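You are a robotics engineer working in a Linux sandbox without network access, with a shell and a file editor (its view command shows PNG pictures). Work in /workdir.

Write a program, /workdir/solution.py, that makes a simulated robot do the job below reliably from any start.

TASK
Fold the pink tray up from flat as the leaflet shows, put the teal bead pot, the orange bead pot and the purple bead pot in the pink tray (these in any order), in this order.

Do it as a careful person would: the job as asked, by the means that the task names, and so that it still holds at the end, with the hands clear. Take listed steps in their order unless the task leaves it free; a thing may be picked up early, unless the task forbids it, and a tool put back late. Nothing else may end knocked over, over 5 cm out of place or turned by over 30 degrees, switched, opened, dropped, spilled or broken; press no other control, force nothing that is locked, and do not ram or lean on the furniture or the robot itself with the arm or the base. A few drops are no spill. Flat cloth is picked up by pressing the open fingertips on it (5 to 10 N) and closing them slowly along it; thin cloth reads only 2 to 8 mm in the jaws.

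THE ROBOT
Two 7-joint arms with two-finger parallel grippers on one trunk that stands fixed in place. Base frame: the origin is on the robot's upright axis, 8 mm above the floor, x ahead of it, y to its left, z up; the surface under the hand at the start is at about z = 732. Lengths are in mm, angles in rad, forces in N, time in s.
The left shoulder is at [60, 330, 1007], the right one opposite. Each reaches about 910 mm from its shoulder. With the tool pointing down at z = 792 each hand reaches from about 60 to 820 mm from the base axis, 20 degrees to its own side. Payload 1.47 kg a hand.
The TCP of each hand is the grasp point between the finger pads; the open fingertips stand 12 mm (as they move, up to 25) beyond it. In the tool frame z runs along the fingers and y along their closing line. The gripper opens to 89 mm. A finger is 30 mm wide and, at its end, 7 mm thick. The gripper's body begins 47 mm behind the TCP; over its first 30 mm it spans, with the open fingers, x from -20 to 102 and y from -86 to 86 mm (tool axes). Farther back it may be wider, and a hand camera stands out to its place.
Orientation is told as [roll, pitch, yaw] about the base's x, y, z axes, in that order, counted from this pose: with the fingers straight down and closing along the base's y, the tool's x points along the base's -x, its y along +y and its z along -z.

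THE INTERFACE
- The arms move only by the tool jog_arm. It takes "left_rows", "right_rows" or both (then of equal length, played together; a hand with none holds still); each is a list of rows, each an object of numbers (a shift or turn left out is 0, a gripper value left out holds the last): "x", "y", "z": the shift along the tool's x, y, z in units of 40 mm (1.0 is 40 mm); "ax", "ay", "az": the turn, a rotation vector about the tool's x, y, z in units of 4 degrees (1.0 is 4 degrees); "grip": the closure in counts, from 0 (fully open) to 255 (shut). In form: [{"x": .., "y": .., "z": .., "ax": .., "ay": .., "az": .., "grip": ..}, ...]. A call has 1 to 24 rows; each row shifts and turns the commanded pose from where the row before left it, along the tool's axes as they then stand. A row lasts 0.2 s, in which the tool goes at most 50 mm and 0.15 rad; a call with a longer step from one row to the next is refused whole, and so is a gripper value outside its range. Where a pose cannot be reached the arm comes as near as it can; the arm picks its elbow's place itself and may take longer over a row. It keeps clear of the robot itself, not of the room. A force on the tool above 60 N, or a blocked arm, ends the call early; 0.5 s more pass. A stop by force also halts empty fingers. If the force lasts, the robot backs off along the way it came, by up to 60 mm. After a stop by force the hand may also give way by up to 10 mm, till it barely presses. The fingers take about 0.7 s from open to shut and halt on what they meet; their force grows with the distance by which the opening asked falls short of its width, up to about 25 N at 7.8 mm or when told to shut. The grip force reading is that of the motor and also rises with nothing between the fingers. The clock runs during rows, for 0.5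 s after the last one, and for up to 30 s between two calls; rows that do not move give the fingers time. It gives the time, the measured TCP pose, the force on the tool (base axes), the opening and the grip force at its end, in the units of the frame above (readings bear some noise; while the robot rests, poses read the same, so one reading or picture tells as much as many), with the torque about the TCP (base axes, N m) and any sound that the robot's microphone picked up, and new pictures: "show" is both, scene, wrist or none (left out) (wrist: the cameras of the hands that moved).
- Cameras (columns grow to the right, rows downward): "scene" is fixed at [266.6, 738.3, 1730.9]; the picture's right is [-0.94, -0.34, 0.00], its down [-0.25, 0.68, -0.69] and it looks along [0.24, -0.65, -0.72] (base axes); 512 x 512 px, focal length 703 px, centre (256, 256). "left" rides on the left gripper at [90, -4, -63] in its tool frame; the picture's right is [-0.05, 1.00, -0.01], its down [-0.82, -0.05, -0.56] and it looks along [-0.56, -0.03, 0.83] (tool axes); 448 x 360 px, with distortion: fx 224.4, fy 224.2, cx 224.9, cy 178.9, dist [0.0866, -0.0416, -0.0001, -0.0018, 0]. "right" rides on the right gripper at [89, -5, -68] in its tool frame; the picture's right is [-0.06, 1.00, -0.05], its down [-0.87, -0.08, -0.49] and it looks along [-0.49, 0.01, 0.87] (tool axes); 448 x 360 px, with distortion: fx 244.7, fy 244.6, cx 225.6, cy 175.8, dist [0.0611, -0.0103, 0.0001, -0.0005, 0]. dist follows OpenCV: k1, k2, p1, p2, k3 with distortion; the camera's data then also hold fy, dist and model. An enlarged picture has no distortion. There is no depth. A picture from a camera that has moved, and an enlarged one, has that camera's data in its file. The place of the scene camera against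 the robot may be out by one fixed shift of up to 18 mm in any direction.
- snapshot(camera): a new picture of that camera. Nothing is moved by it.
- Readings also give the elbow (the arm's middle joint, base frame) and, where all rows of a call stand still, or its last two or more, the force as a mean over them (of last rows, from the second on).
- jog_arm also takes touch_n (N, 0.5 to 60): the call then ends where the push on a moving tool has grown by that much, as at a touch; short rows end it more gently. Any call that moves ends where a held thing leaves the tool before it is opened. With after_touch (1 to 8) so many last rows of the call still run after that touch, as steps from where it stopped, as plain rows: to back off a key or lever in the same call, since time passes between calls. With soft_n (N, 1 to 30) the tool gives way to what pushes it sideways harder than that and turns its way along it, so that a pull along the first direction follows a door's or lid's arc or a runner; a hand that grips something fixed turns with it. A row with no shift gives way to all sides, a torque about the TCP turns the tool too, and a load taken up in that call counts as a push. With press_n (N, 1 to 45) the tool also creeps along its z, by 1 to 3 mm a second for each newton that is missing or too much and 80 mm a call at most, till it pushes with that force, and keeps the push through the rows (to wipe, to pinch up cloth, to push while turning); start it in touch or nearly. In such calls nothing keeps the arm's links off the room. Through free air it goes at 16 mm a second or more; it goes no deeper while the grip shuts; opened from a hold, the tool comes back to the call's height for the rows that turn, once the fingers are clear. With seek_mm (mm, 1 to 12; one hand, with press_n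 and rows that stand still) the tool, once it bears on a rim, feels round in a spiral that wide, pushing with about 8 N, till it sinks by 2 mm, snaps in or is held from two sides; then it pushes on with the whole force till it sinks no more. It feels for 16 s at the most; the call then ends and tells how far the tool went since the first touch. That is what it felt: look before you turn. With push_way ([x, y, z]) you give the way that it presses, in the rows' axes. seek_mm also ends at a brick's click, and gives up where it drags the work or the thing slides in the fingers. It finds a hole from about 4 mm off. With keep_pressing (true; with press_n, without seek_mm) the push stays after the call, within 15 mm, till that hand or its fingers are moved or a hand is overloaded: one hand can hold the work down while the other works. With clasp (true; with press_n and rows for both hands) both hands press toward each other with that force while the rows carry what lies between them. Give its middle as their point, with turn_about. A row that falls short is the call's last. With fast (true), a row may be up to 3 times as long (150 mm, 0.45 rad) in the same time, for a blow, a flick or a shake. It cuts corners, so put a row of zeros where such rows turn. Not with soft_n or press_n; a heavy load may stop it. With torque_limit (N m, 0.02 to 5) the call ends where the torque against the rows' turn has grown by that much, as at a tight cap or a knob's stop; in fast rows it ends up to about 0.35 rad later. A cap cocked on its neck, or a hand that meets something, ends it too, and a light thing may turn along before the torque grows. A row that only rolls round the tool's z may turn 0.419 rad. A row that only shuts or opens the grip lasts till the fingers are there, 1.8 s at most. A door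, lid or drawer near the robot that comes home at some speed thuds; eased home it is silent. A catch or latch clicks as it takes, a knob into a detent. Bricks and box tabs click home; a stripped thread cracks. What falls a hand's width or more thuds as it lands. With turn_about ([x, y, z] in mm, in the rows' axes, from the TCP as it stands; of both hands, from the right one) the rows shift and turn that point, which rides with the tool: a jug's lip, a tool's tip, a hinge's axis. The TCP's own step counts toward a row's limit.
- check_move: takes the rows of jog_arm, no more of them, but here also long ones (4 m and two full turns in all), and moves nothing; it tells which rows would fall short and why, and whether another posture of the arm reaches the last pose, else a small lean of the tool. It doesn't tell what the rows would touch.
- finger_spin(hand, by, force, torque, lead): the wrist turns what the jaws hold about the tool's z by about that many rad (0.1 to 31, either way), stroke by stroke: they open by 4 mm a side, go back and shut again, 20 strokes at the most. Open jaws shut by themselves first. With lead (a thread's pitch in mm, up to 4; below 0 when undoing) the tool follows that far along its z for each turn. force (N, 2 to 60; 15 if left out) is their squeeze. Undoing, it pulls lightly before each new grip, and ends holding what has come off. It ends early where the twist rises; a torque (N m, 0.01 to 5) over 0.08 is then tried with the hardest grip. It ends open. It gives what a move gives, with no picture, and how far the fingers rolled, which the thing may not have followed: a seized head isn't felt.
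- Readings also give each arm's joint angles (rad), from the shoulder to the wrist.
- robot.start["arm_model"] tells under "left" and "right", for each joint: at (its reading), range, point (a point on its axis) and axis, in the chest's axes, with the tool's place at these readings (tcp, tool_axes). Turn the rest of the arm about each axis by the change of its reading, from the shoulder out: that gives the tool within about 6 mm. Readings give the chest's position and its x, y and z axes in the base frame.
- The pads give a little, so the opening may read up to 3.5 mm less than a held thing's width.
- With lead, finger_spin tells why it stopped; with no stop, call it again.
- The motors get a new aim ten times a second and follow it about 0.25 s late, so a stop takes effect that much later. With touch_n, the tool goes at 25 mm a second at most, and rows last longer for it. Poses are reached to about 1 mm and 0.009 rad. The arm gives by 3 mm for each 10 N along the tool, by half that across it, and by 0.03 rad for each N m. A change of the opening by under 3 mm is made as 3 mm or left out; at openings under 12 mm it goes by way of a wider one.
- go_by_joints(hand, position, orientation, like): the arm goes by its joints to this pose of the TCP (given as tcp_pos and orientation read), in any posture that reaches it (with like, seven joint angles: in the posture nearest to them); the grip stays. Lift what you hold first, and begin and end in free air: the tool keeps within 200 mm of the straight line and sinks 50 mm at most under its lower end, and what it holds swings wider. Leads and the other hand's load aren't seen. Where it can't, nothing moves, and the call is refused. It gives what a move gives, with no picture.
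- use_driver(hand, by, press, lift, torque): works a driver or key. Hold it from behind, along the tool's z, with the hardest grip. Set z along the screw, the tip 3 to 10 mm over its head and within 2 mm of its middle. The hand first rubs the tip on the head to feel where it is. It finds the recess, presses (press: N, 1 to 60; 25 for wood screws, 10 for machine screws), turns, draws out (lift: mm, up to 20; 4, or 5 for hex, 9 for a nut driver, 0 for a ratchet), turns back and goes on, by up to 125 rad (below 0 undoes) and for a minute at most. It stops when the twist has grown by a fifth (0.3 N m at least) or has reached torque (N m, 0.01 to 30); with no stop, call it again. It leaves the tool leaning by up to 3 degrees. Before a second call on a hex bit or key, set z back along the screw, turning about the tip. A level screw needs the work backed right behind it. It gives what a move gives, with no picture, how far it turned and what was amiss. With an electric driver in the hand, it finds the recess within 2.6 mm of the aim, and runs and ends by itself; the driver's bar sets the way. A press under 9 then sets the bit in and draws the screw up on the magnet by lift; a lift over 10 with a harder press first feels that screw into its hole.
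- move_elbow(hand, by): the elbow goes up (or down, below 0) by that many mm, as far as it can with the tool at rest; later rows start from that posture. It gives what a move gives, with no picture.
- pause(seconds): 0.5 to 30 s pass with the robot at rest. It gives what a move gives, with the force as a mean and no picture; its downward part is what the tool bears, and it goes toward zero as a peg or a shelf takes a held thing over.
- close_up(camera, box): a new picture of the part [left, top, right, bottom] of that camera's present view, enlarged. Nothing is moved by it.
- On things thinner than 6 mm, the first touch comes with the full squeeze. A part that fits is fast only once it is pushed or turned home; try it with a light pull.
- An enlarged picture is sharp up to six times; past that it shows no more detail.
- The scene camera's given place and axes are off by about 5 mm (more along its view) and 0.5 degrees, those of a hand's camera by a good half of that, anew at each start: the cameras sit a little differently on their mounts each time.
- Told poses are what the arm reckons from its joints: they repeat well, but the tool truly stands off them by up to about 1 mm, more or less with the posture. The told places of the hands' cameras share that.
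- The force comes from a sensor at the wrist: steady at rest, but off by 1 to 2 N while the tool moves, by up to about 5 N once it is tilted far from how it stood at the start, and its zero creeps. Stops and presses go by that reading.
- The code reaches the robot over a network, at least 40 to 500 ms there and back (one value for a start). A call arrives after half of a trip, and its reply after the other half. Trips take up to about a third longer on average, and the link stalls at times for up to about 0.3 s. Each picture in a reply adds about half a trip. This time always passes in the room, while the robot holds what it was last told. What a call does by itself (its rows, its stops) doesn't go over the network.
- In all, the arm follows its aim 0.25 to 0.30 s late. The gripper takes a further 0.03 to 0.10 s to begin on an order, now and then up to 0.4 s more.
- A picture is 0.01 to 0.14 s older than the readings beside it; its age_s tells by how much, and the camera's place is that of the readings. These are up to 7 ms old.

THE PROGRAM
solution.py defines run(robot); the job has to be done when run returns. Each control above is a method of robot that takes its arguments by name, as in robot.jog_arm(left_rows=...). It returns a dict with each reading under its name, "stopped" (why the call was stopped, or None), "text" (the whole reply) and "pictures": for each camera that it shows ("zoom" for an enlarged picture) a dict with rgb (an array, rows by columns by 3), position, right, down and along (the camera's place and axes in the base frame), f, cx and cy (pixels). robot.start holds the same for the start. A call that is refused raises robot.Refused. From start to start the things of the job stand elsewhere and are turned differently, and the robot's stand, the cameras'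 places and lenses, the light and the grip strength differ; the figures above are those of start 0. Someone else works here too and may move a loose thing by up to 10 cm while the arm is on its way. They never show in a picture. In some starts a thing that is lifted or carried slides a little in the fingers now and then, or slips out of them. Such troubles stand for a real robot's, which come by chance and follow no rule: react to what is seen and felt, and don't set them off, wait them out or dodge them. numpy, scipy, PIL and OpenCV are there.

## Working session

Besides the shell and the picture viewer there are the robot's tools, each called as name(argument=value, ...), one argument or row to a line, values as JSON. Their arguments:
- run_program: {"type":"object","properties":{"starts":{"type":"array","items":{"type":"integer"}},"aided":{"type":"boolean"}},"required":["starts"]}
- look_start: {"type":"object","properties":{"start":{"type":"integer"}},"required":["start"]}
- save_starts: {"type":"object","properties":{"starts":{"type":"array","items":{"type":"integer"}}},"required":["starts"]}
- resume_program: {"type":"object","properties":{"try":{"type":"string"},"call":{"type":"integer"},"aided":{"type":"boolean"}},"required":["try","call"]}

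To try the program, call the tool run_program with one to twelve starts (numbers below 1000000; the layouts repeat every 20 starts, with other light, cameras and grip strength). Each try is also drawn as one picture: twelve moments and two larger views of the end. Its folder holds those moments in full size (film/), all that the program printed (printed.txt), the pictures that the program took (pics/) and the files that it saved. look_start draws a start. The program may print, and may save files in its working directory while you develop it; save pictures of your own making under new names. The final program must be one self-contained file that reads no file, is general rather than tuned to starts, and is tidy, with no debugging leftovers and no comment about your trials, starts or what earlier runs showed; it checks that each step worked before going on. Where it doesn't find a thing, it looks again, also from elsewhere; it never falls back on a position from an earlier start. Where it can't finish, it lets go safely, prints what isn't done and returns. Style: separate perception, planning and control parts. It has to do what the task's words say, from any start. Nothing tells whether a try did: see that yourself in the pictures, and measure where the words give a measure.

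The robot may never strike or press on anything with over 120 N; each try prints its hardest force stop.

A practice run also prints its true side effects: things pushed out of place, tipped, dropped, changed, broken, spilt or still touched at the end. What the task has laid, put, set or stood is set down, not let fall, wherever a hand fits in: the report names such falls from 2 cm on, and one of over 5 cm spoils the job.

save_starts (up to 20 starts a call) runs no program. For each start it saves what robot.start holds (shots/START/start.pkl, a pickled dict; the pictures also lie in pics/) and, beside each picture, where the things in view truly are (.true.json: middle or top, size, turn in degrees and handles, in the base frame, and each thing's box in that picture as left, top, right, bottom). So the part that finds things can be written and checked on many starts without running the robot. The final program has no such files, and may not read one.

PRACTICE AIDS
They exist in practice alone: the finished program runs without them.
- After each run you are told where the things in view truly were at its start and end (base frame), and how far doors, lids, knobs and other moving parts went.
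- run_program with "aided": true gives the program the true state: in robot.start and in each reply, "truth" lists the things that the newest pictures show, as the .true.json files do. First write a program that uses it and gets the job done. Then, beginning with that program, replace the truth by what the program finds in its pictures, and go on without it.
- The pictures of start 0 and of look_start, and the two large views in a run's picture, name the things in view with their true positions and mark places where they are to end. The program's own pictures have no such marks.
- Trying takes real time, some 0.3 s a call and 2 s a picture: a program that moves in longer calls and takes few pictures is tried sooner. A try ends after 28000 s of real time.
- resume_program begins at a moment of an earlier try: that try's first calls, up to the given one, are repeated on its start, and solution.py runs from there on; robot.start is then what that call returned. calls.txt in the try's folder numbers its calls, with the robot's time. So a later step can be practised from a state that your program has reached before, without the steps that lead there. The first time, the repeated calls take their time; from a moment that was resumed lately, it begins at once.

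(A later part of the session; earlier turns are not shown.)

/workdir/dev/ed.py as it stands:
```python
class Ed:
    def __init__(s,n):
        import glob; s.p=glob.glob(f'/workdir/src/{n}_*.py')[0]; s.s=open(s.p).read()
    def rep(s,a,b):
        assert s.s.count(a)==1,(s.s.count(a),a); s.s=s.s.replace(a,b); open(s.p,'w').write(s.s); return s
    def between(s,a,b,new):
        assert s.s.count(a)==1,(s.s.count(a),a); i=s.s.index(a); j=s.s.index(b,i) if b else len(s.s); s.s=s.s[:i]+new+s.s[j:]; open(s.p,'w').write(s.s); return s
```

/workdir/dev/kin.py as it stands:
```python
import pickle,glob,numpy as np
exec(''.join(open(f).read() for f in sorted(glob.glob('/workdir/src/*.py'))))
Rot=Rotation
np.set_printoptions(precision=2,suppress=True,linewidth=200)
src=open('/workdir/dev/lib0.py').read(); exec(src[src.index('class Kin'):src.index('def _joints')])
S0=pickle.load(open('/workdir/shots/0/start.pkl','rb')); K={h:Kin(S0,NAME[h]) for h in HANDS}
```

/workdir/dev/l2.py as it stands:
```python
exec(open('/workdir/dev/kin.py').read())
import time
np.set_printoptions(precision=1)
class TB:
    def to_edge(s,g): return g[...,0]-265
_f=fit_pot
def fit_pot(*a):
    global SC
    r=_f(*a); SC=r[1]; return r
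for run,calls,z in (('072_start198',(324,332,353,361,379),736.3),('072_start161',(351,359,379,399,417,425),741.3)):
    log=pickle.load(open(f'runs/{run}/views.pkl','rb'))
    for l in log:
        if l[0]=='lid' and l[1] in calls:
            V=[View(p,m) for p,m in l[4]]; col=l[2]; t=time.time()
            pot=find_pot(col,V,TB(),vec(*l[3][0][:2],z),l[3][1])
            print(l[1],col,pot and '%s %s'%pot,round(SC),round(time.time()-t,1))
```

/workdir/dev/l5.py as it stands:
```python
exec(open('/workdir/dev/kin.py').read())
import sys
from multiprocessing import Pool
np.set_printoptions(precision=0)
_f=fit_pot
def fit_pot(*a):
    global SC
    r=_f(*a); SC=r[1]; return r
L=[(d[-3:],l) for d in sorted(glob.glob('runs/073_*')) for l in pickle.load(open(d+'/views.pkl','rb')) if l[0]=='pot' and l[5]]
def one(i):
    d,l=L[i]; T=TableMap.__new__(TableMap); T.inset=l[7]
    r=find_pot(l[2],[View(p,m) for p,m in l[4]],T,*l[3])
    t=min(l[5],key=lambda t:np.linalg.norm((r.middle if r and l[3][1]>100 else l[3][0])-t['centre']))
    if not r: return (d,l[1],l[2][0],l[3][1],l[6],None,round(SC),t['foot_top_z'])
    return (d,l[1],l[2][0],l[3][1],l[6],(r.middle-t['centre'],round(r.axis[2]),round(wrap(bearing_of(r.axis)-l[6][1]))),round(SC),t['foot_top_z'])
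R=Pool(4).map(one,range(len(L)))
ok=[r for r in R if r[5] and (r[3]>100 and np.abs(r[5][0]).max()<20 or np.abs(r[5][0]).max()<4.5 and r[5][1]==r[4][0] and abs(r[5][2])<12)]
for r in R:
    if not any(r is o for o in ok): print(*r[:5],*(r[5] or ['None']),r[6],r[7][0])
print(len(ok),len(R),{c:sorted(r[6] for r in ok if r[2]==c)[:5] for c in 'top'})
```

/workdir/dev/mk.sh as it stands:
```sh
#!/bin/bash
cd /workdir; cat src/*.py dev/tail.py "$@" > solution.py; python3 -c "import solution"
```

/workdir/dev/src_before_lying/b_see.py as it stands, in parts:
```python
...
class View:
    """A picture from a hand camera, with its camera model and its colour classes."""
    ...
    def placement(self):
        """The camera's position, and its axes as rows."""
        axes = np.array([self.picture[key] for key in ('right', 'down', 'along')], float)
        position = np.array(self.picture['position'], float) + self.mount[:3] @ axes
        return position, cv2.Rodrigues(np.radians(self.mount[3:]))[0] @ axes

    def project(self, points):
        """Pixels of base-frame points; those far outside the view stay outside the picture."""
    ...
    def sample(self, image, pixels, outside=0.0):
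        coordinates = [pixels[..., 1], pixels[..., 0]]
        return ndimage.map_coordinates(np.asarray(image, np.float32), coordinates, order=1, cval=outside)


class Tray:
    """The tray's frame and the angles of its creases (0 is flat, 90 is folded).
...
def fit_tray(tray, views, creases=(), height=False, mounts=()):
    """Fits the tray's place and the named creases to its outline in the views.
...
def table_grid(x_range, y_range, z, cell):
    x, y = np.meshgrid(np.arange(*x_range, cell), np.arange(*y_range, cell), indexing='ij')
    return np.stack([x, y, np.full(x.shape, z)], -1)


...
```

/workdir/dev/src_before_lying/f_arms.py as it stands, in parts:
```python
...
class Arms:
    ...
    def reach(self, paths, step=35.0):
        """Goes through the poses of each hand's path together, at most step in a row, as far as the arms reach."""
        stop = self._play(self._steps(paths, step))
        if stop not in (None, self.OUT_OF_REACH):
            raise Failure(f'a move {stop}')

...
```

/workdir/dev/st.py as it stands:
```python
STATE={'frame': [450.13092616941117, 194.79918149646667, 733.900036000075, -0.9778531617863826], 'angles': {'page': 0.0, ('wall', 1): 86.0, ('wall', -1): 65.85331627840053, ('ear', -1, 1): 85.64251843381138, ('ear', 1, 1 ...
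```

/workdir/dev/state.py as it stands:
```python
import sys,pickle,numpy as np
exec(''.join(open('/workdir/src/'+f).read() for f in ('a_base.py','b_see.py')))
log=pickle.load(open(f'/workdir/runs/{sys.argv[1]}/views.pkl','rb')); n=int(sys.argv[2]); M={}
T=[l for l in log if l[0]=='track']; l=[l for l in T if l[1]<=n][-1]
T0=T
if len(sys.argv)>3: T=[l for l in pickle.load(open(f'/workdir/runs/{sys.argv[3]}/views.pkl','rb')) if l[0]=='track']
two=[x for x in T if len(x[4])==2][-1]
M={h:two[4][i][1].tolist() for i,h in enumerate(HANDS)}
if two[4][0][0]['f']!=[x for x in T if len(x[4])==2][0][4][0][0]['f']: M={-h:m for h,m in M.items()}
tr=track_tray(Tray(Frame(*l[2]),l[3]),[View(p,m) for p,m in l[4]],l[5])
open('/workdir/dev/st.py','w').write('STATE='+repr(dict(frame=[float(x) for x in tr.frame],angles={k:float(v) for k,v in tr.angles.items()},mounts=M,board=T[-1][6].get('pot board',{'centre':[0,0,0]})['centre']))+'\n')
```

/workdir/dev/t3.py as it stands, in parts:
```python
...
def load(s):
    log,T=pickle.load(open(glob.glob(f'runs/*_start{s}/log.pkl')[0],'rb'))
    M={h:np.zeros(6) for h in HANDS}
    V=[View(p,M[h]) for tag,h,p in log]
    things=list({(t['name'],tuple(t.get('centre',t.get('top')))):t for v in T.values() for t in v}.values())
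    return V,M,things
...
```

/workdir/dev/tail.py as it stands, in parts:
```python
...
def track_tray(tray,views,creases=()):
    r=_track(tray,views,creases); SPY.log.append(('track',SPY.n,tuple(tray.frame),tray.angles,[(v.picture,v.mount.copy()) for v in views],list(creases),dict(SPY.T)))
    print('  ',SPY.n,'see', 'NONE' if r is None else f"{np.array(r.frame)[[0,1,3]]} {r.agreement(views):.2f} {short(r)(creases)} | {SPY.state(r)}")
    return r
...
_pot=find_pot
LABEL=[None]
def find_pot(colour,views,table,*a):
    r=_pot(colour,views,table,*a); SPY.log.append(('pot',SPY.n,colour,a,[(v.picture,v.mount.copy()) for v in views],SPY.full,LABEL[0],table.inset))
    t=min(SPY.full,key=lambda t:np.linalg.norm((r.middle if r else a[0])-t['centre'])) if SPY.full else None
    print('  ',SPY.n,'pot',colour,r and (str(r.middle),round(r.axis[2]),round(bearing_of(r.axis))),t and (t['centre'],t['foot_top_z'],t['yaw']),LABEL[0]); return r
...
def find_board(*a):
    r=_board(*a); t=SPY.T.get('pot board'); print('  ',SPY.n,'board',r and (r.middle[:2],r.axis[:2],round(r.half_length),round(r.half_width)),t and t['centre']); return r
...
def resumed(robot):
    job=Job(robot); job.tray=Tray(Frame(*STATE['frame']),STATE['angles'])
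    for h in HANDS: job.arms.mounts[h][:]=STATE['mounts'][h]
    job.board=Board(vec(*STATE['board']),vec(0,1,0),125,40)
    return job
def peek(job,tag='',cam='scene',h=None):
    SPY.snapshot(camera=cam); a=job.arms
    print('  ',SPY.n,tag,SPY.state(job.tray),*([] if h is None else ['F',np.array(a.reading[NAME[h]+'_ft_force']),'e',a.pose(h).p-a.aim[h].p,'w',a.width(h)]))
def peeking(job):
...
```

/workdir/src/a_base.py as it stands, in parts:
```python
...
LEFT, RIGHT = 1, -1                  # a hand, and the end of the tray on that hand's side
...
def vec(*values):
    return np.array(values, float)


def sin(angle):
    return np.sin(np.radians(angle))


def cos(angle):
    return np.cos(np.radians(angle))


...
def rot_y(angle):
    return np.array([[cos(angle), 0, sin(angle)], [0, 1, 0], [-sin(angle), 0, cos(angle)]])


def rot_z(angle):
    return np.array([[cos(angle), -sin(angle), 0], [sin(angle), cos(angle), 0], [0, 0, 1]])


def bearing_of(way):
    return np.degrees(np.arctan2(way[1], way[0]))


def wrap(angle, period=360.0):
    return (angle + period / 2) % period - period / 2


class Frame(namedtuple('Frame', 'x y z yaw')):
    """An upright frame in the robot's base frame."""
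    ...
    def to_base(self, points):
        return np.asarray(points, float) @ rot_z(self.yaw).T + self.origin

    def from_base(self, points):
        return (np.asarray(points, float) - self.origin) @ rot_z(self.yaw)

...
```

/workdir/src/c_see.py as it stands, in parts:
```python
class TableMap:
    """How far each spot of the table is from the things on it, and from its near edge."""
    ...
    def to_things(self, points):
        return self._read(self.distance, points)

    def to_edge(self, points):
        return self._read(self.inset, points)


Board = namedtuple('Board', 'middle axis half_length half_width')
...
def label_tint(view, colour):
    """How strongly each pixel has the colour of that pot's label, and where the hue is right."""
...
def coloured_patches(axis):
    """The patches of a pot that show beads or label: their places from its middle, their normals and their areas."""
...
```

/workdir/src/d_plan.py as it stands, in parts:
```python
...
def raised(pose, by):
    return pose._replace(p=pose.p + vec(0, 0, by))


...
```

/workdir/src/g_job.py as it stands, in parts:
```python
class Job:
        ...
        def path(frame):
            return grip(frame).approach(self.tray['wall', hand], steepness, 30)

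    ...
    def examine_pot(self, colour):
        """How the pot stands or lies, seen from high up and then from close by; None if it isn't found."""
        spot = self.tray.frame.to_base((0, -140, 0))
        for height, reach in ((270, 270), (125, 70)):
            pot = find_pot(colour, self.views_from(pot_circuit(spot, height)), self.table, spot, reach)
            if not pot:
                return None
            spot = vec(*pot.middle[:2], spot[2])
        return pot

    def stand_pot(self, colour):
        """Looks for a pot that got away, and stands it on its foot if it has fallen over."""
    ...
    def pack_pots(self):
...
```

View /workdir/dev/m.png

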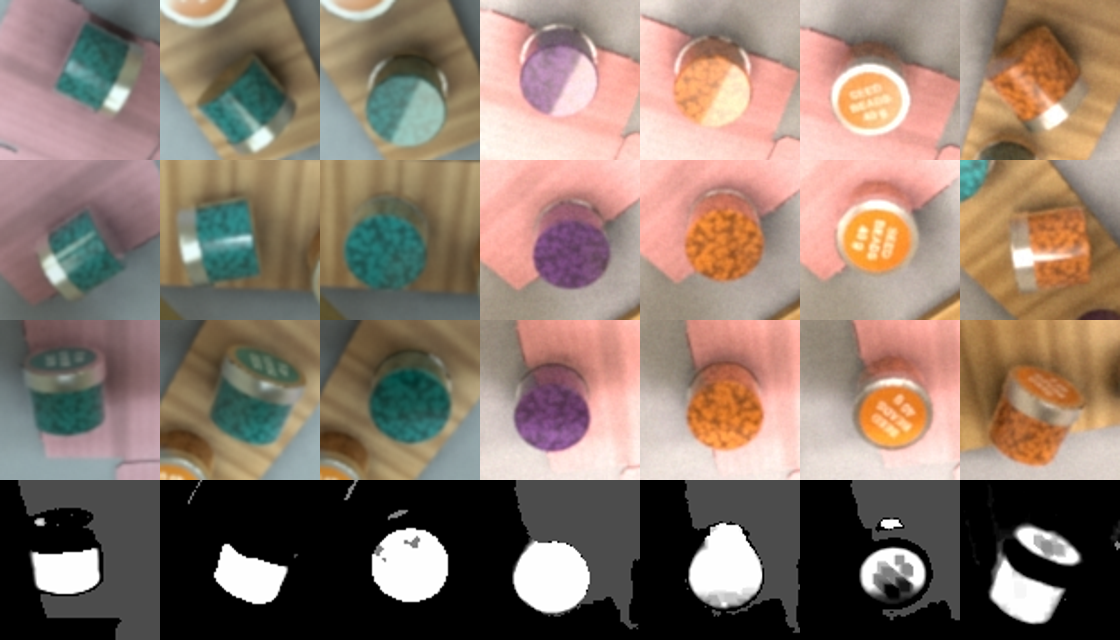

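```bash
cd /workdir && python3 - <<'EOF'
import sys; sys.path.insert(0,'/workdir/dev')
from ed import Ed
c=Ed('c')
c.between("def coloured_patches(axis):","    axes = [vec(0, 0, 1)",'''# Rings of a pot's surface: radius, height over its middle, width, and facing down (-1), out (0) or up (1)
COLOURED_RINGS = ([(19, z, 6, 0) for z in (-14, -8, -2, 4)] + [(radius, -17, 6.5, -1) for radius in (3, 9.5, 16)]
                  + [(radius, 17, 5.5, 1) for radius in (3, 8.5, 14)])
SILVER_RINGS = [(20, 11, 4.5, 0), (20, 15, 4.5, 0), (19.5, 17, 3, 1)]


def pot_patches(rings, axis):
    """Patches along the rings: their places from the pot's middle, their normals and their areas."""
    radius, height, width, side, angle = np.array([(*ring, angle) for ring in rings for angle in range(0, 360, 15)]).T
    outward, up = np.stack([cos(angle), sin(angle), 0 * angle]), vec(0, 0, 1)[:, None]
    turn = rot_z(bearing_of(axis)) @ rot_y(np.degrees(np.arccos(axis[2])))
    points, normals = radius * outward + height * up, (side == 0) * outward + side * up
    return (turn @ points).T, (turn @ normals).T, radius * width * np.radians(15)


def pot_votes(view, colour):
    """How much each pixel speaks for the pot's colour, and how much for the silver of its lid."""
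    tint, hue = (view.redness - 0.22, view.wood) if colour == 'orange' else label_tint(view, colour)
    coloured = np.clip((ndimage.grey_closing(tint * hue, 5) - 0.16) / 0.1, -1, 1)
    silver = np.clip((0.22 - np.hypot(view.redness, view.blueness)) / 0.1, -1, 0.5)
    may_hide = np.where(view.dark, 0, np.where(view.pink, 0.4, 1))
    return np.maximum(coloured, -may_hide), silver * may_hide


def fit_pot(votes, views, spot):
    """How the pot near a spot of the table stands or lies, on the table or the board, and how well that fits."""
    def best_place(pot, reach, cell):
        middles = pot.middle + table_grid((-reach, reach + 1), (-reach, reach + 1), 0, cell).reshape(-1, 3)
        parts, score = [pot_patches(rings, pot.axis) for rings in (COLOURED_RINGS, SILVER_RINGS)], 0
        for view, images in zip(views, votes):
            sight = view.placement()[0] - pot.middle
            for image, (points, normals, areas) in zip(images, parts):
                facing = normals @ sight / np.linalg.norm(sight)
                weights = areas * (facing - 0.35)        # at a flat angle the pot only mirrors the ground
                score = score + view.sample(image, view.project(middles[:, None] + points[weights > 0])) @ weights[weights > 0]
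        return pot._replace(middle=middles[score.argmax()]), score.max() / len(views)

''')
c.rep("view.sample(vote.clip(0), view.project(grid)) for view, vote in zip(views, votes)","view.sample(coloured.clip(0), view.project(grid)) for view, (coloured, _) in zip(views, votes)")
c.rep("score > 150","score > 80")
c.rep("points to the lid\n\n\n","points to the lid\n\n")
Ed('e').rep("[wrap(bearing + turn - 70, 180) + 70 for","[wrap(bearing + turn - 55, 180) + 55 for")
EOF
python3 dev/l5.py
```

```text
multiprocessing.pool.RemoteTraceback: 
"""
Traceback (most recent call last):
  File "/workdir/dev/l5.py", line 12, in one
    r=find_pot(l[2],[View(p,m) for p,m in l[4]],T,*l[3])
  File "<string>", line 539, in find_pot
NameError: name 'bead_votes' is not defined
"""

The above exception was the direct cause of the following exception:

Traceback (most recent call last):
  File "/workdir/dev/l5.py", line 16, in <module>
    R=Pool(4).map(one,range(len(L)))
NameError: name 'bead_votes' is not defined
```

```bash
cd /workdir && sed -i 's/bead_votes/pot_votes/' src/c_see.py && python3 dev/l5.py 2>&1 | tail; python3 dev/l2.py
```

```text
165 528 o 70 (-1, 0) [  1.  -3. -12.] -1 0 344 761.0
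168 305 o 70 (1, 0) None -80 755.0
168 327 o 70 (1, 0) None -125 744.0
168 461 o 270 (0, 147) None 79 755.0
168 694 p 270 (0, 75) None 2 755.0
71 76 {'t': [227, 398, 407, 414, 418], 'o': [179, 192, 199, 231, 232], 'p': [320, 417, 417, 418, 426]}
324 teal [ 295.8 -185.9  765.3] [0. 0. 1.] 425 0.2
324 orange None 10 0.2
324 purple [ 467.8 -191.9  765.3] [0. 0. 1.] 414 0.2
332 orange [ 389.5 -174.8  765.3] [0. 0. 1.] 277 0.2
353 orange [406.8   4.1 756.3] [-1.   0.1  0. ] 136 0.1
361 orange None 71 0.2
379 orange None 77 0.1
351 teal [ 451.6 -104.   770.3] [0. 0. 1.] 351 0.1
351 orange None -91 0.1
351 purple [ 453.6 -256.   770.3] [0. 0. 1.] 196 0.2
359 teal [ 451.6 -110.6  758.3] [ 0.  0. -1.] 289 0.2
379 orange None -23 0.1
399 purple [ 452.1 -257.3  770.3] [0. 0. 1.] 268 0.2
417 purple [ 431.6 -143.   773.3] [-1.   0.1  0. ] 321 0.2
425 purple [ 431.2 -150.4  761.3] [-1.   0.1  0. ] 389 0.2
```

```bash
cd /workdir && python3 - <<'EOF'
import sys; sys.path.insert(0,'/workdir/dev')
from ed import Ed
c=Ed('c')
c.between("def find_pot(",None,'''def find_pot(colour, views, table, board, near, reach):
    """That pot, whichever way up it is, on the board or the free table within reach of near; None if it isn't there."""
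    votes = [pot_votes(view, colour) for view in views]
    grid = table_grid(near[0] + vec(-reach, reach), near[1] + vec(-reach, reach), near[2], 2.0)
    cover = np.median([ndimage.gaussian_filter(view.sample(coloured.clip(0), view.project(grid + (0, 0, 30))), 5)
                       for view, (coloured, _) in zip(views, votes)], axis=0)
    possible = (table.to_things(grid) > 0) & (table.to_edge(grid) > 10)
    if board:
        offsets = Frame(*board.middle, bearing_of(board.axis)).from_base(grid)[..., :2]
        possible |= np.all(np.abs(offsets) < vec(board.half_length, board.half_width) + 25, axis=-1)
    blobs = (cover - ndimage.gaussian_filter(cover, 15)) * possible
    pot, score = fit_pot(votes, views, grid[np.unravel_index(blobs.argmax(), blobs.shape)])
    return pot if blobs.max() > 0.1 and score > 50 else None
''')
g=Ed('g')
g.rep("self.table, spot, reach)","self.table, self.board, spot, reach)")
g.rep("to_base((0, -140, 0))","to_base((0, -180, 0))").rep("((270, 270), (125, 70))","((280, 300), (125, 70))")
s=open('dev/tail.py').read()
s=s.replace("def find_pot(colour,views,table,*a):\n    r=_pot(colour,views,table,*a)","def find_pot(colour,views,table,board,*a):\n    r=_pot(colour,views,table,board,*a)")
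s=s.replace("    job.board=Board(vec(*STATE['board']),vec(0,1,0),125,40)\n","""    job.board=Board(vec(*STATE['board']),vec(0,1,0),125,40)
    if 'table' in STATE:
        import zlib,base64; job.table=TableMap.__new__(TableMap); job.table.inset,job.table.distance,b=pickle.loads(zlib.decompress(base64.b64decode(STATE['table'])))
        job.table.inset=np.array(job.table.inset,float); job.table.distance=np.array(job.table.distance,float); job.board=Board(vec(*b[0]),vec(*b[1]),*b[2:])
""")
open('dev/tail.py','w').write(s)
s=open('dev/l5.py').read()
s=s.replace("T.inset=l[7]","T.inset=l[7]; T.distance=l[7]*0+9").replace(",T,*l[3])",",T,None,*l[3])")
open('dev/l5.py','w').write(s)
EOF
cat > dev/state2.py <<'EOF'
exec(open('/workdir/dev/kin.py').read())
import sys,zlib,base64
log=pickle.load(open(f'/workdir/runs/{sys.argv[1]}/views.pkl','rb'))
T=[l for l in log if l[0]=='track' and len(l[4])==2]; a,b=T[:2]; M={l[0]['f']:l[1] for l in T[-1][4]}
V=[View(p,M[p['f']]) for p,m in a[4]+b[4]]; tr=fit_tray(track_tray(Tray(Frame(*a[2])),V[:2]),V); tb=TableMap(tr,V); bd=find_board(tb,V,tr.frame.z); print(bd)
blob=base64.b64encode(zlib.compress(pickle.dumps((tb.inset.clip(-60,60).round().astype(int).tolist(),tb.distance.clip(-60,60).round().astype(int).tolist(),(bd[0].tolist(),bd[1].tolist(),float(bd[2]),float(bd[3])))))).decode()
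open('/workdir/dev/st.py','a').write(f'STATE["table"]={blob!r}\n')
EOF
cat > dev/x14.py <<'EOF'
def main(robot):
    job=resumed(robot); a=job.arms
    col,packed=('orange',[]) if STATE['frame'][1]<150 else ('purple',['teal','orange'])
    for c,y in zip(packed,(54,0)): job.packed[c]=vec(0,y,36)
    a.reach({RIGHT: [raised(a.aim[RIGHT], 70)]}, step=20)
    job.stand_pot(col); job.pack_pots(); print('DONE')
EOF
python3 dev/l5.py; python3 dev/state.py 072_start198 337; python3 dev/state2.py 072_start198; dev/mk.sh dev/st.py dev/x14.py
```

```text
165 528 o 70 (-1, 0) [  1.  -3. -12.] -1 0 344 761.0
168 305 o 70 (1, 0) None -80 755.0
168 327 o 70 (1, 0) None -124 744.0
168 694 p 270 (0, 75) None 2 755.0
72 76 {'t': [230, 398, 407, 417, 417], 'o': [79, 179, 192, 200, 231], 'p': [321, 417, 417, 417, 425]}
Board(middle=array([ 389.42, -178.72,  735.4 ]), axis=array([-1.  ,  0.05,  0.  ]), half_length=121.68753051757812, half_width=41.30118942260742)
```

resume_program(
  try="072_start198",
  call=337,
  aided=true,
)

```text
start 198: the program ran to its end; ended at 815 s after 172 calls; force stops 0; side effects: none; picture: runs/074_start198/film.png
truly, at the start (base frame, mm): pink tray middle [473.0, 53.0, 737.0], turned 112.0 degrees; bead pot middle [297.0, -184.0, 764.0], turned -74.0 degrees; pink tray inside top [469.0, 51.0, 738.0], turned 112.0 degrees; bead pot middle [390.0, -173.0, 764.0], turned 0.0 degrees; bead pot middle [468.0, -189.0, 764.0], turned 10.0 degrees; pink tray back wall middle [397.0, 22.0, 737.0], turned to -0.0 degrees (shut 90.0, open 0.0); pink tray right outer wall middle [427.0, 163.0, 737.0], turned to 0.0 degrees (shut 90.0, open 0.0); pink tray front wall middle [548.0, 84.0, 737.0], turned to -0.0 degrees (shut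 90.0, open 0.0); pink tray right wall top middle [418.0, 186.0, 737.0], turned to -0.0 degrees (shut 90.0, open 0.0); pink tray right back ear middle [353.0, 132.0, 737.0], turned to -0.0 degrees (shut 90.0, open 0.0); pink tray right front ear middle [501.0, 193.0, 737.0], turned to -0.0 degrees (shut 90.0, open 0.0); pink tray right inner wall middle [408.0, 209.0, 737.0], turned to -0.0 degrees (shut 90.0, open 0.0); pink tray left outer wall middle [518.0, -57.0, 737.0], turned to 0.0 degrees (shut 90.0, open 0.0); pink tray left back ear middle [444.0, -87.0, 737.0], turned to 0.0 degrees (shut 90.0, open 0.0); pink tray left front ear middle [592.0, -26.0, 737.0], turned to -0.0 degrees (shut 90.0, open 0.0); pink tray left wall top middle [528.0, -81.0, 737.0], turned to -0.0 degrees (shut 90.0, open 0.0)
truly, at the end (base frame, mm): pink tray middle [419.0, 124.0, 737.0], turned 88.0 degrees; bead pot middle [421.0, 113.0, 755.0], turned -75.0 degrees; pink tray inside top [415.0, 124.0, 738.0], turned 88.0 degrees; bead pot middle [422.0, 167.0, 755.0], turned -9.0 degrees; bead pot middle [421.0, 61.0, 755.0], turned 9.0 degrees; pink tray right wall top middle [422.0, 217.0, 783.0], turned to 89.2 degrees (shut 90.0, open 0.0); pink tray left wall top middle [416.0, 30.0, 783.0], turned to 89.3 degrees (shut 90.0, open 0.0); pink tray right outer wall middle [422.0, 220.0, 760.0], turned to 89.4 degrees (shut 90.0, open 0.0); pink tray right inner wall middle [422.0, 214.0, 760.0], turned to 89.9 degrees (shut 90.0, open 0.0); pink tray left outer wall middle [416.0, 28.0, 760.0], turned to 89.4 degrees (shut 90.0, open 0.0); pink tray right back ear middle [389.0, 218.0, 758.0], turned to 89.5 degrees (shut 90.0, open 0.0); pink tray left inner wall middle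 [416.0, 32.0, 760.0], turned to 91.2 degrees (shut 90.0, open 0.0); pink tray right front ear middle [456.0, 216.0, 758.0], turned to 89.5 degrees (shut 90.0, open 0.0); pink tray left front ear middle [449.0, 29.0, 758.0], turned to 89.5 degrees (shut 90.0, open 0.0); pink tray left back ear middle [383.0, 31.0, 758.0], turned to 89.5 degrees (shut 90.0, open 0.0); pink tray back wall middle [360.0, 126.0, 760.0], turned to 89.2 degrees (shut 90.0, open 0.0)
truly, parts that move: pink tray back wall turns from 90 (shut) to 0 (open) degrees: -0 at the start, -0 to 135.8 on the way, 89.2 at the end; pink tray right outer wall turns from 90 (shut) to 0 (open) degrees: 0 at the start, 0 to 90.6 on the way, 89.4 at the end; pink tray front wall turns from 90 (shut) to 0 (open) degrees: -0 at the start, -0 to 136.3 on the way, 89.2 at the end; pink tray right wall top turns from 90 (shut) to 0 (open) degrees: -0 at the start, -0 to 101.1 on the way, 89.2 at the end; pink tray right back ear turns from 90 (shut) to 0 (open) degrees: -0 at the start, -0 to 119.6 on the way, 89.5 at the end; pink tray right front ear turns from 90 (shut) to 0 (open) degrees: -0 at the start, -0.3 to 120.7 on the way, 89.5 at the end; pink tray right inner wall turns from 90 (shut) to 0 (open) degrees: -0 at the start, -0 to 105.6 on the way, 89.9 at the end; pink tray left outer wall turns from 90 (shut) to 0 (open) degrees: 0 at the start, 0 to 90.5 on the way, 89.4 at the end
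```

```bash
cd /workdir && grep -v '^ *$' runs/074_start198/printed.txt | grep -v " lid " | cut -c1-120
```

```text
1 stand_pot orange
   13 pot orange ('[407.6   6.6 755.4]', 0, 176) ([418.0, 5.0, 755.0], [732.0, 779.0], -81.0) None
   25 pot orange ('[419.6   5.6 755.4]', 0, -4) ([418.0, 5.0, 755.0], [732.0, 779.0], -81.0) None
25 shift_pot
   30 grip -1 35.5 
   47 pot orange ('[418.6 -37.4 755.4]', 0, 0) ([419.0, -36.0, 755.0], [731.0, 779.0], -77.0) None
   59 pot orange ('[419.6 -36.4 755.4]', 0, 0) ([419.0, -36.0, 755.0], [731.0, 779.0], -77.0) None
59 shift_pot
   64 grip -1 39.3 
   80 pot orange None ([418.0, -36.0, 753.0], [736.0, 771.0], -9.0) None
80 pack_pots
97 pick_pot orange
   109 grip -1 39.3 
109 set_pot_down orange
   112 see [418.4 123.9  -1.7] 0.81  | err[-0.6 -0.1  0.3] efL90 efR90 enL90 iL90 iR91 oL89 oR89 tL89 tR89 wf89 wn89
117 pick_pot teal
   129 grip -1 39.6 
129 set_pot_down teal
   132 see [418.2 123.1  -1.9] 0.85  | err[-0.8 -0.9  0.1] efL90 efR90 enR90 iL90 iR91 oL89 oR89 tL89 tR89 wf89 wn89
137 pick_pot purple
   159 grip -1 39.3 
159 set_pot_down purple
   162 see [417.9 123.3  -1.8] 0.84  | err[-1.1 -0.7  0.2] efL90 efR90 enR90 iL90 iR91 oL89 oR89 tL89 tR89 wf89 wn89
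   172 see [418.5 123.6  -2. ] 0.86 oR88 oL91 | err[-0.5 -0.4  0. ] efL90 efR90 enL90 enR90 iL90 iR91 oL89 oR89 tL89 tR8
DONE
ELBOW (-435, 143)
```

```bash
cd /workdir && for d in runs/069_* runs/072_*; do echo -n "${d#runs/} "; grep -B30 pack_pots $d/printed.txt | grep ' see ' | tail -1 | cut -c1-75; done; sed -n '/137 pick_pot/,/159 grip/p' runs/074_start198/printed.txt; python3 dev/state.py 072_start161 404; python3 dev/state2.py 072_start161; dev/mk.sh dev/st.py dev/x14.py
```

```text
069_start137    289 see [437.6 123.3  -1.9] 0.98 oR91 oL91 | err[0.6 0.3 0.1] efL90 efR9
069_start141    340 see [385.3 169.3  -0.4] 0.99 oR88 oL92 | err[ 1.3 -0.7 -0.4] efL90 e
069_start145    282 see [430.1 184.4   1.1] 0.98 oR92 oL91 | err[0.1 0.4 0.1] efL90 efR9
069_start148    283 see [423.2 132.1  -0.5] 0.98 oR88 oL90 | err[ 0.2  1.1 -0.5] efL90 e
069_start151    282 see [431.  182.9   1.6] 0.98 oR86 oL92 | err[ 0.  -0.1 -0.4] efL90 e
069_start155 069_start156    382 see [509.7 124.9  -0.2] 0.97 oR91 oL91 | err[-0.3 -0.1 -0.2] efL90 e
069_start157    303 see [443.7 143.1  -1.9] 0.97 oR88 oL91 | err[0.7 1.1 0.1] efL90 efR9
069_start178    324 see [420.3 116.6  -0.2] 0.98 oR87 oL90 | err[-0.7 -0.4 -0.2] efL90 e
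069_start179    288 see [473.6 151.8   1. ] 0.98 oR91 oL92 | err[-0.4 -0.2 -0. ] efL90 e
072_start155    310 see [455.4 170.2  -0.8] 0.98 oR87 oL90 | err[-0.6  0.2  0.2] efL90 e
072_start161    340 see [389.6 171.4   1. ] 0.97 oR91 oL93 | err[ 0.6 -0.6  0. ] efL90 e
072_start171    283 see [421.9 186.3   3.1] 0.97 oR89 oL90 | err[-0.1 -0.7  0.1] efL90 e
072_start198    313 see [420.  114.6  -0.5] 0.99 oR88 oL91 | err[-1.  -0.4 -0.5] efL90 e
072_start199    312 see [472.6 150.3   2.5] 0.98 oR90 oL90 | err[-0.4  0.3 -0.5] efL90 e
137 pick_pot purple
   145 lid purple [ 468.2 -189.7  783.2] [0.2 0.3 1.2]
   147 lid purple [ 442.3 -173.8  783.2] [0.3 1.2 1.2]
   155 lid purple [ 442.  -174.3  783.7] [0.  0.7 1.7]
   157 lid purple [ 442.  -173.5  783.7] [0.  1.5 1.7]
   159 grip -1 39.3 
Board(middle=array([ 448.78, -186.05,  741.2 ]), axis=array([-0.05,  1.  ,  0.  ]), half_length=130.5478057861328, half_width=43.671268463134766)
```

resume_program(
  try="072_start161",
  call=404,
  aided=true,
)

```text
start 161: the program ran to its end; ended at 1183 s after 239 calls; force stops 0; side effects: none; picture: runs/075_start161/film.png
truly, at the start (base frame, mm): pink tray middle [429.0, 90.0, 742.0], turned -109.0 degrees; bead pot middle [452.0, -106.0, 771.0], turned 94.0 degrees; pink tray inside top [433.0, 88.0, 743.0], turned -109.0 degrees; bead pot middle [434.0, -188.0, 771.0], turned 171.0 degrees; bead pot middle [454.0, -258.0, 770.0], turned -139.0 degrees; pink tray back wall middle [506.0, 63.0, 742.0], turned to -0.0 degrees (shut 90.0, open 0.0); pot board middle [448.0, -185.0, 748.0], turned -177.0 degrees; pink tray front wall middle [352.0, 117.0, 742.0], turned to -0.0 degrees (shut 90.0, open 0.0); pink tray left outer wall middle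 [469.0, 202.0, 742.0], turned to -0.0 degrees (shut 90.0, open 0.0); pink tray left back ear middle [544.0, 175.0, 742.0], turned to 0.0 degrees (shut 90.0, open 0.0); gift tray leaflet middle [671.0, 170.0, 874.0], turned -95.0 degrees; pink tray right outer wall middle [389.0, -22.0, 742.0], turned to -0.1 degrees (shut 90.0, open 0.0); pink tray left wall top middle [477.0, 226.0, 742.0], turned to 0.0 degrees (shut 90.0, open 0.0); pink tray right inner wall middle [373.0, -70.0, 742.0], turned to 0.0 degrees (shut 90.0, open 0.0); pink tray right back ear middle [465.0, -49.0, 742.0], turned to -0.0 degrees (shut 90.0, open 0.0); pink tray left front ear middle [393.0, 228.0, 742.0], turned to -0.0 degrees (shut 90.0, open 0.0)
truly, at the end (base frame, mm): pink tray middle [389.0, 172.0, 742.0], turned -89.0 degrees; bead pot middle [386.0, 226.0, 759.0], turned 95.0 degrees; pink tray inside top [393.0, 172.0, 743.0], turned -89.0 degrees; bead pot middle [388.0, 172.0, 759.0], turned 172.0 degrees; bead pot middle [388.0, 101.0, 762.0], turned 97.0 degrees; pink tray right wall top middle [390.0, 78.0, 788.0], turned to 89.2 degrees (shut 90.0, open 0.0); pink tray left wall top middle [388.0, 265.0, 788.0], turned to 88.5 degrees (shut 90.0, open 0.0); pink tray right outer wall middle [390.0, 76.0, 765.0], turned to 89.4 degrees (shut 90.0, open 0.0); pink tray left outer wall middle [388.0, 268.0, 765.0], turned to 89.4 degrees (shut 90.0, open 0.0); pink tray right inner wall middle [390.0, 80.0, 766.0], turned to 91.3 degrees (shut 90.0, open 0.0); pink tray left inner wall middle [388.0, 262.0, 766.0], turned to 90.6 degrees (shut 90.0, open 0.0); pink tray right front ear middle [357.0, 78.0, 764.0], turned to 89.5 degrees (shut 90.0, open 0.0); pink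 tray right back ear middle [424.0, 78.0, 764.0], turned to 89.5 degrees (shut 90.0, open 0.0); pink tray left front ear middle [355.0, 265.0, 764.0], turned to 89.5 degrees (shut 90.0, open 0.0); pink tray left back ear middle [422.0, 265.0, 764.0], turned to 89.5 degrees (shut 90.0, open 0.0); pink tray front wall middle [331.0, 171.0, 765.0], turned to 89.2 degrees (shut 90.0, open 0.0)
truly, parts that move: pink tray back wall turns from 90 (shut) to 0 (open) degrees: -0 at the start, -0 to 136.2 on the way, 89.2 at the end; pink tray front wall turns from 90 (shut) to 0 (open) degrees: -0 at the start, -0 to 135.6 on the way, 89.2 at the end; pink tray left outer wall turns from 90 (shut) to 0 (open) degrees: -0 at the start, -0 to 90.6 on the way, 89.4 at the end; pink tray left back ear turns from 90 (shut) to 0 (open) degrees: 0 at the start, -0.3 to 121.1 on the way, 89.5 at the end; pink tray right outer wall turns from 90 (shut) to 0 (open) degrees: -0.1 at the start, -0.1 to 90.5 on the way, 89.4 at the end; pink tray left wall top turns from 90 (shut) to 0 (open) degrees: 0 at the start, 0 to 101.1 on the way, 88.5 at the end; pink tray right inner wall turns from 90 (shut) to 0 (open) degrees: 0 at the start, 0 to 106.9 on the way, 91.3 at the end; pink tray right back ear turns from 90 (shut) to 0 (open) degrees: -0 at the start, -0.3 to 120 on the way, 89.5 at the end
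```

```bash
cd /workdir && cat runs/075_start161/printed.txt | cut -c1-220 | tail -80; ls runs/075_start161 runs/075_start161/pics | head -80
```

```text
1 stand_pot purple
   13 pot purple ('[ 431.6 -141.2  773.2]', 0, 176) ([430.0, -139.0, 773.0], [751.0, 794.0], -94.0) None
   25 pot purple ('[ 431.6 -140.2  773.2]', 0, 180) ([430.0, -139.0, 773.0], [751.0, 794.0], -94.0) None
25 shift_pot
   30 grip -1 39.4 
  STOP 31 stopped in row 8 (right hand): the held thing left the tool; the commanded pose is now the
   47 pot purple ('[432.6 -92.2 773.2]', 0, 32) ([431.0, -90.0, 773.0], [746.0, 800.0], 127.0) None
   59 pot purple ('[430.6 -91.2 773.2]', 0, 32) ([431.0, -90.0, 773.0], [746.0, 800.0], 127.0) None
59 shift_pot
   64 grip -1 38.6 
   81 pot purple ('[392.6  -9.2 761.2]', 0, 0) ([391.0, -9.0, 760.0], [733.0, 787.0], 96.0) None
   93 pot purple ('[382.6 -10.2 761.2]', 0, -176) ([391.0, -9.0, 760.0], [733.0, 787.0], 96.0) None
93 shift_pot
   98 grip -1 36.7 
   116 pot purple ('[390.6  -9.2 761.2]', 0, 0) ([379.0, -9.0, 760.0], [733.0, 787.0], -86.0) None
   128 pot purple ('[390.6  -9.2 761.2]', 0, 4) ([379.0, -9.0, 760.0], [733.0, 787.0], -86.0) None
128 shift_pot
   133 grip -1 37.1 
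   149 pot purple ('[387.6  -9.2 758.2]', -1, 0) None None
   161 pot purple ('[388.6  -9.2 758.2]', -1, 0) None None
161 shift_pot
   166 grip -1 37.1 
   182 pot purple ('[384.6  -9.2 761.2]', 0, 0) ([384.0, -9.0, 760.0], [733.0, 787.0], -85.0) None
   194 pot purple ('[374.6 -10.2 761.2]', 0, 180) ([384.0, -9.0, 760.0], [733.0, 787.0], -85.0) None
194 shift_pot
   199 grip -1 36.7 
205 pack_pots
   214 lid purple [389.   -0.8 795.2] [8.  6.2 8.2]
214 pick_pot purple
   222 lid purple [386.8   9.1 771.2] [  5.8  16.1 -15.8]
   224 lid purple [386.3   5.2 771.2] [  5.3  12.2 -15.8]
   226 grip -1 32.8 
226 set_pot_down purple
   229 see [388.8 172.    0.3] 0.88  | err[-1.2 -0.  -0.7] efR90 enL90 enR90 iL91 iR91 oL89 oR89 tL88 tR89 wf89 wn89
   239 see [390.1 171.3   1. ] 0.85 oR91 oL92 | err[ 1.1 -0.7 -0. ] efL90 efR90 enL90 enR90 iL91 iR91 oL89 oR89 tL88 tR89 wn89
   239 lid teal [387.5 224.7 776.6] [ 1.5 -1.3  0.6]
   239 lid orange [389.8 171.  776.6] [ 1.8 -1.   0.6]
   239 lid purple [393.9 118.5 771.8] [  5.9  17.5 -17.2]
DONE
ELBOW (-441, 212)
                                                                                                                                                                                                                            
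runs/075_start161:
calls.txt
film
film.png
pics
printed.txt
solution.py
views.pkl

runs/075_start161/pics:
461_right.json
461_right.png
465_right.json
465_right.png
469_right.json
469_right.png
473_right.json
473_right.png
477_right.json
477_right.png
482_right.json
482_right.png
496_right.json
496_right.png
501_right.json
501_right.png
505_right.json
505_right.png
509_right.json
509_right.png
513_right.json
513_right.png
517_right.json
517_right.png
532_right.json
532_right.png
536_right.json
536_right.png
540_right.json
540_right.png
544_right.json
544_right.png
548_right.json
548_right.png
553_right.json
553_right.png
568_right.json
568_right.png
572_right.json
572_right.png
577_right.json
577_right.png
581_right.json
581_right.png
585_right.json
585_right.png
589_right.json
589_right.png
602_right.json
602_right.png
607_right.json
607_right.png
611_right.json
611_right.png
615_right.json
615_right.png
619_right.json
619_right.png
623_right.json
623_right.png
637_right.json
637_right.png
641_right.json
641_right.png
645_right.json
645_right.png
649_right.json
649_right.png
653_right.json
653_right.png
```

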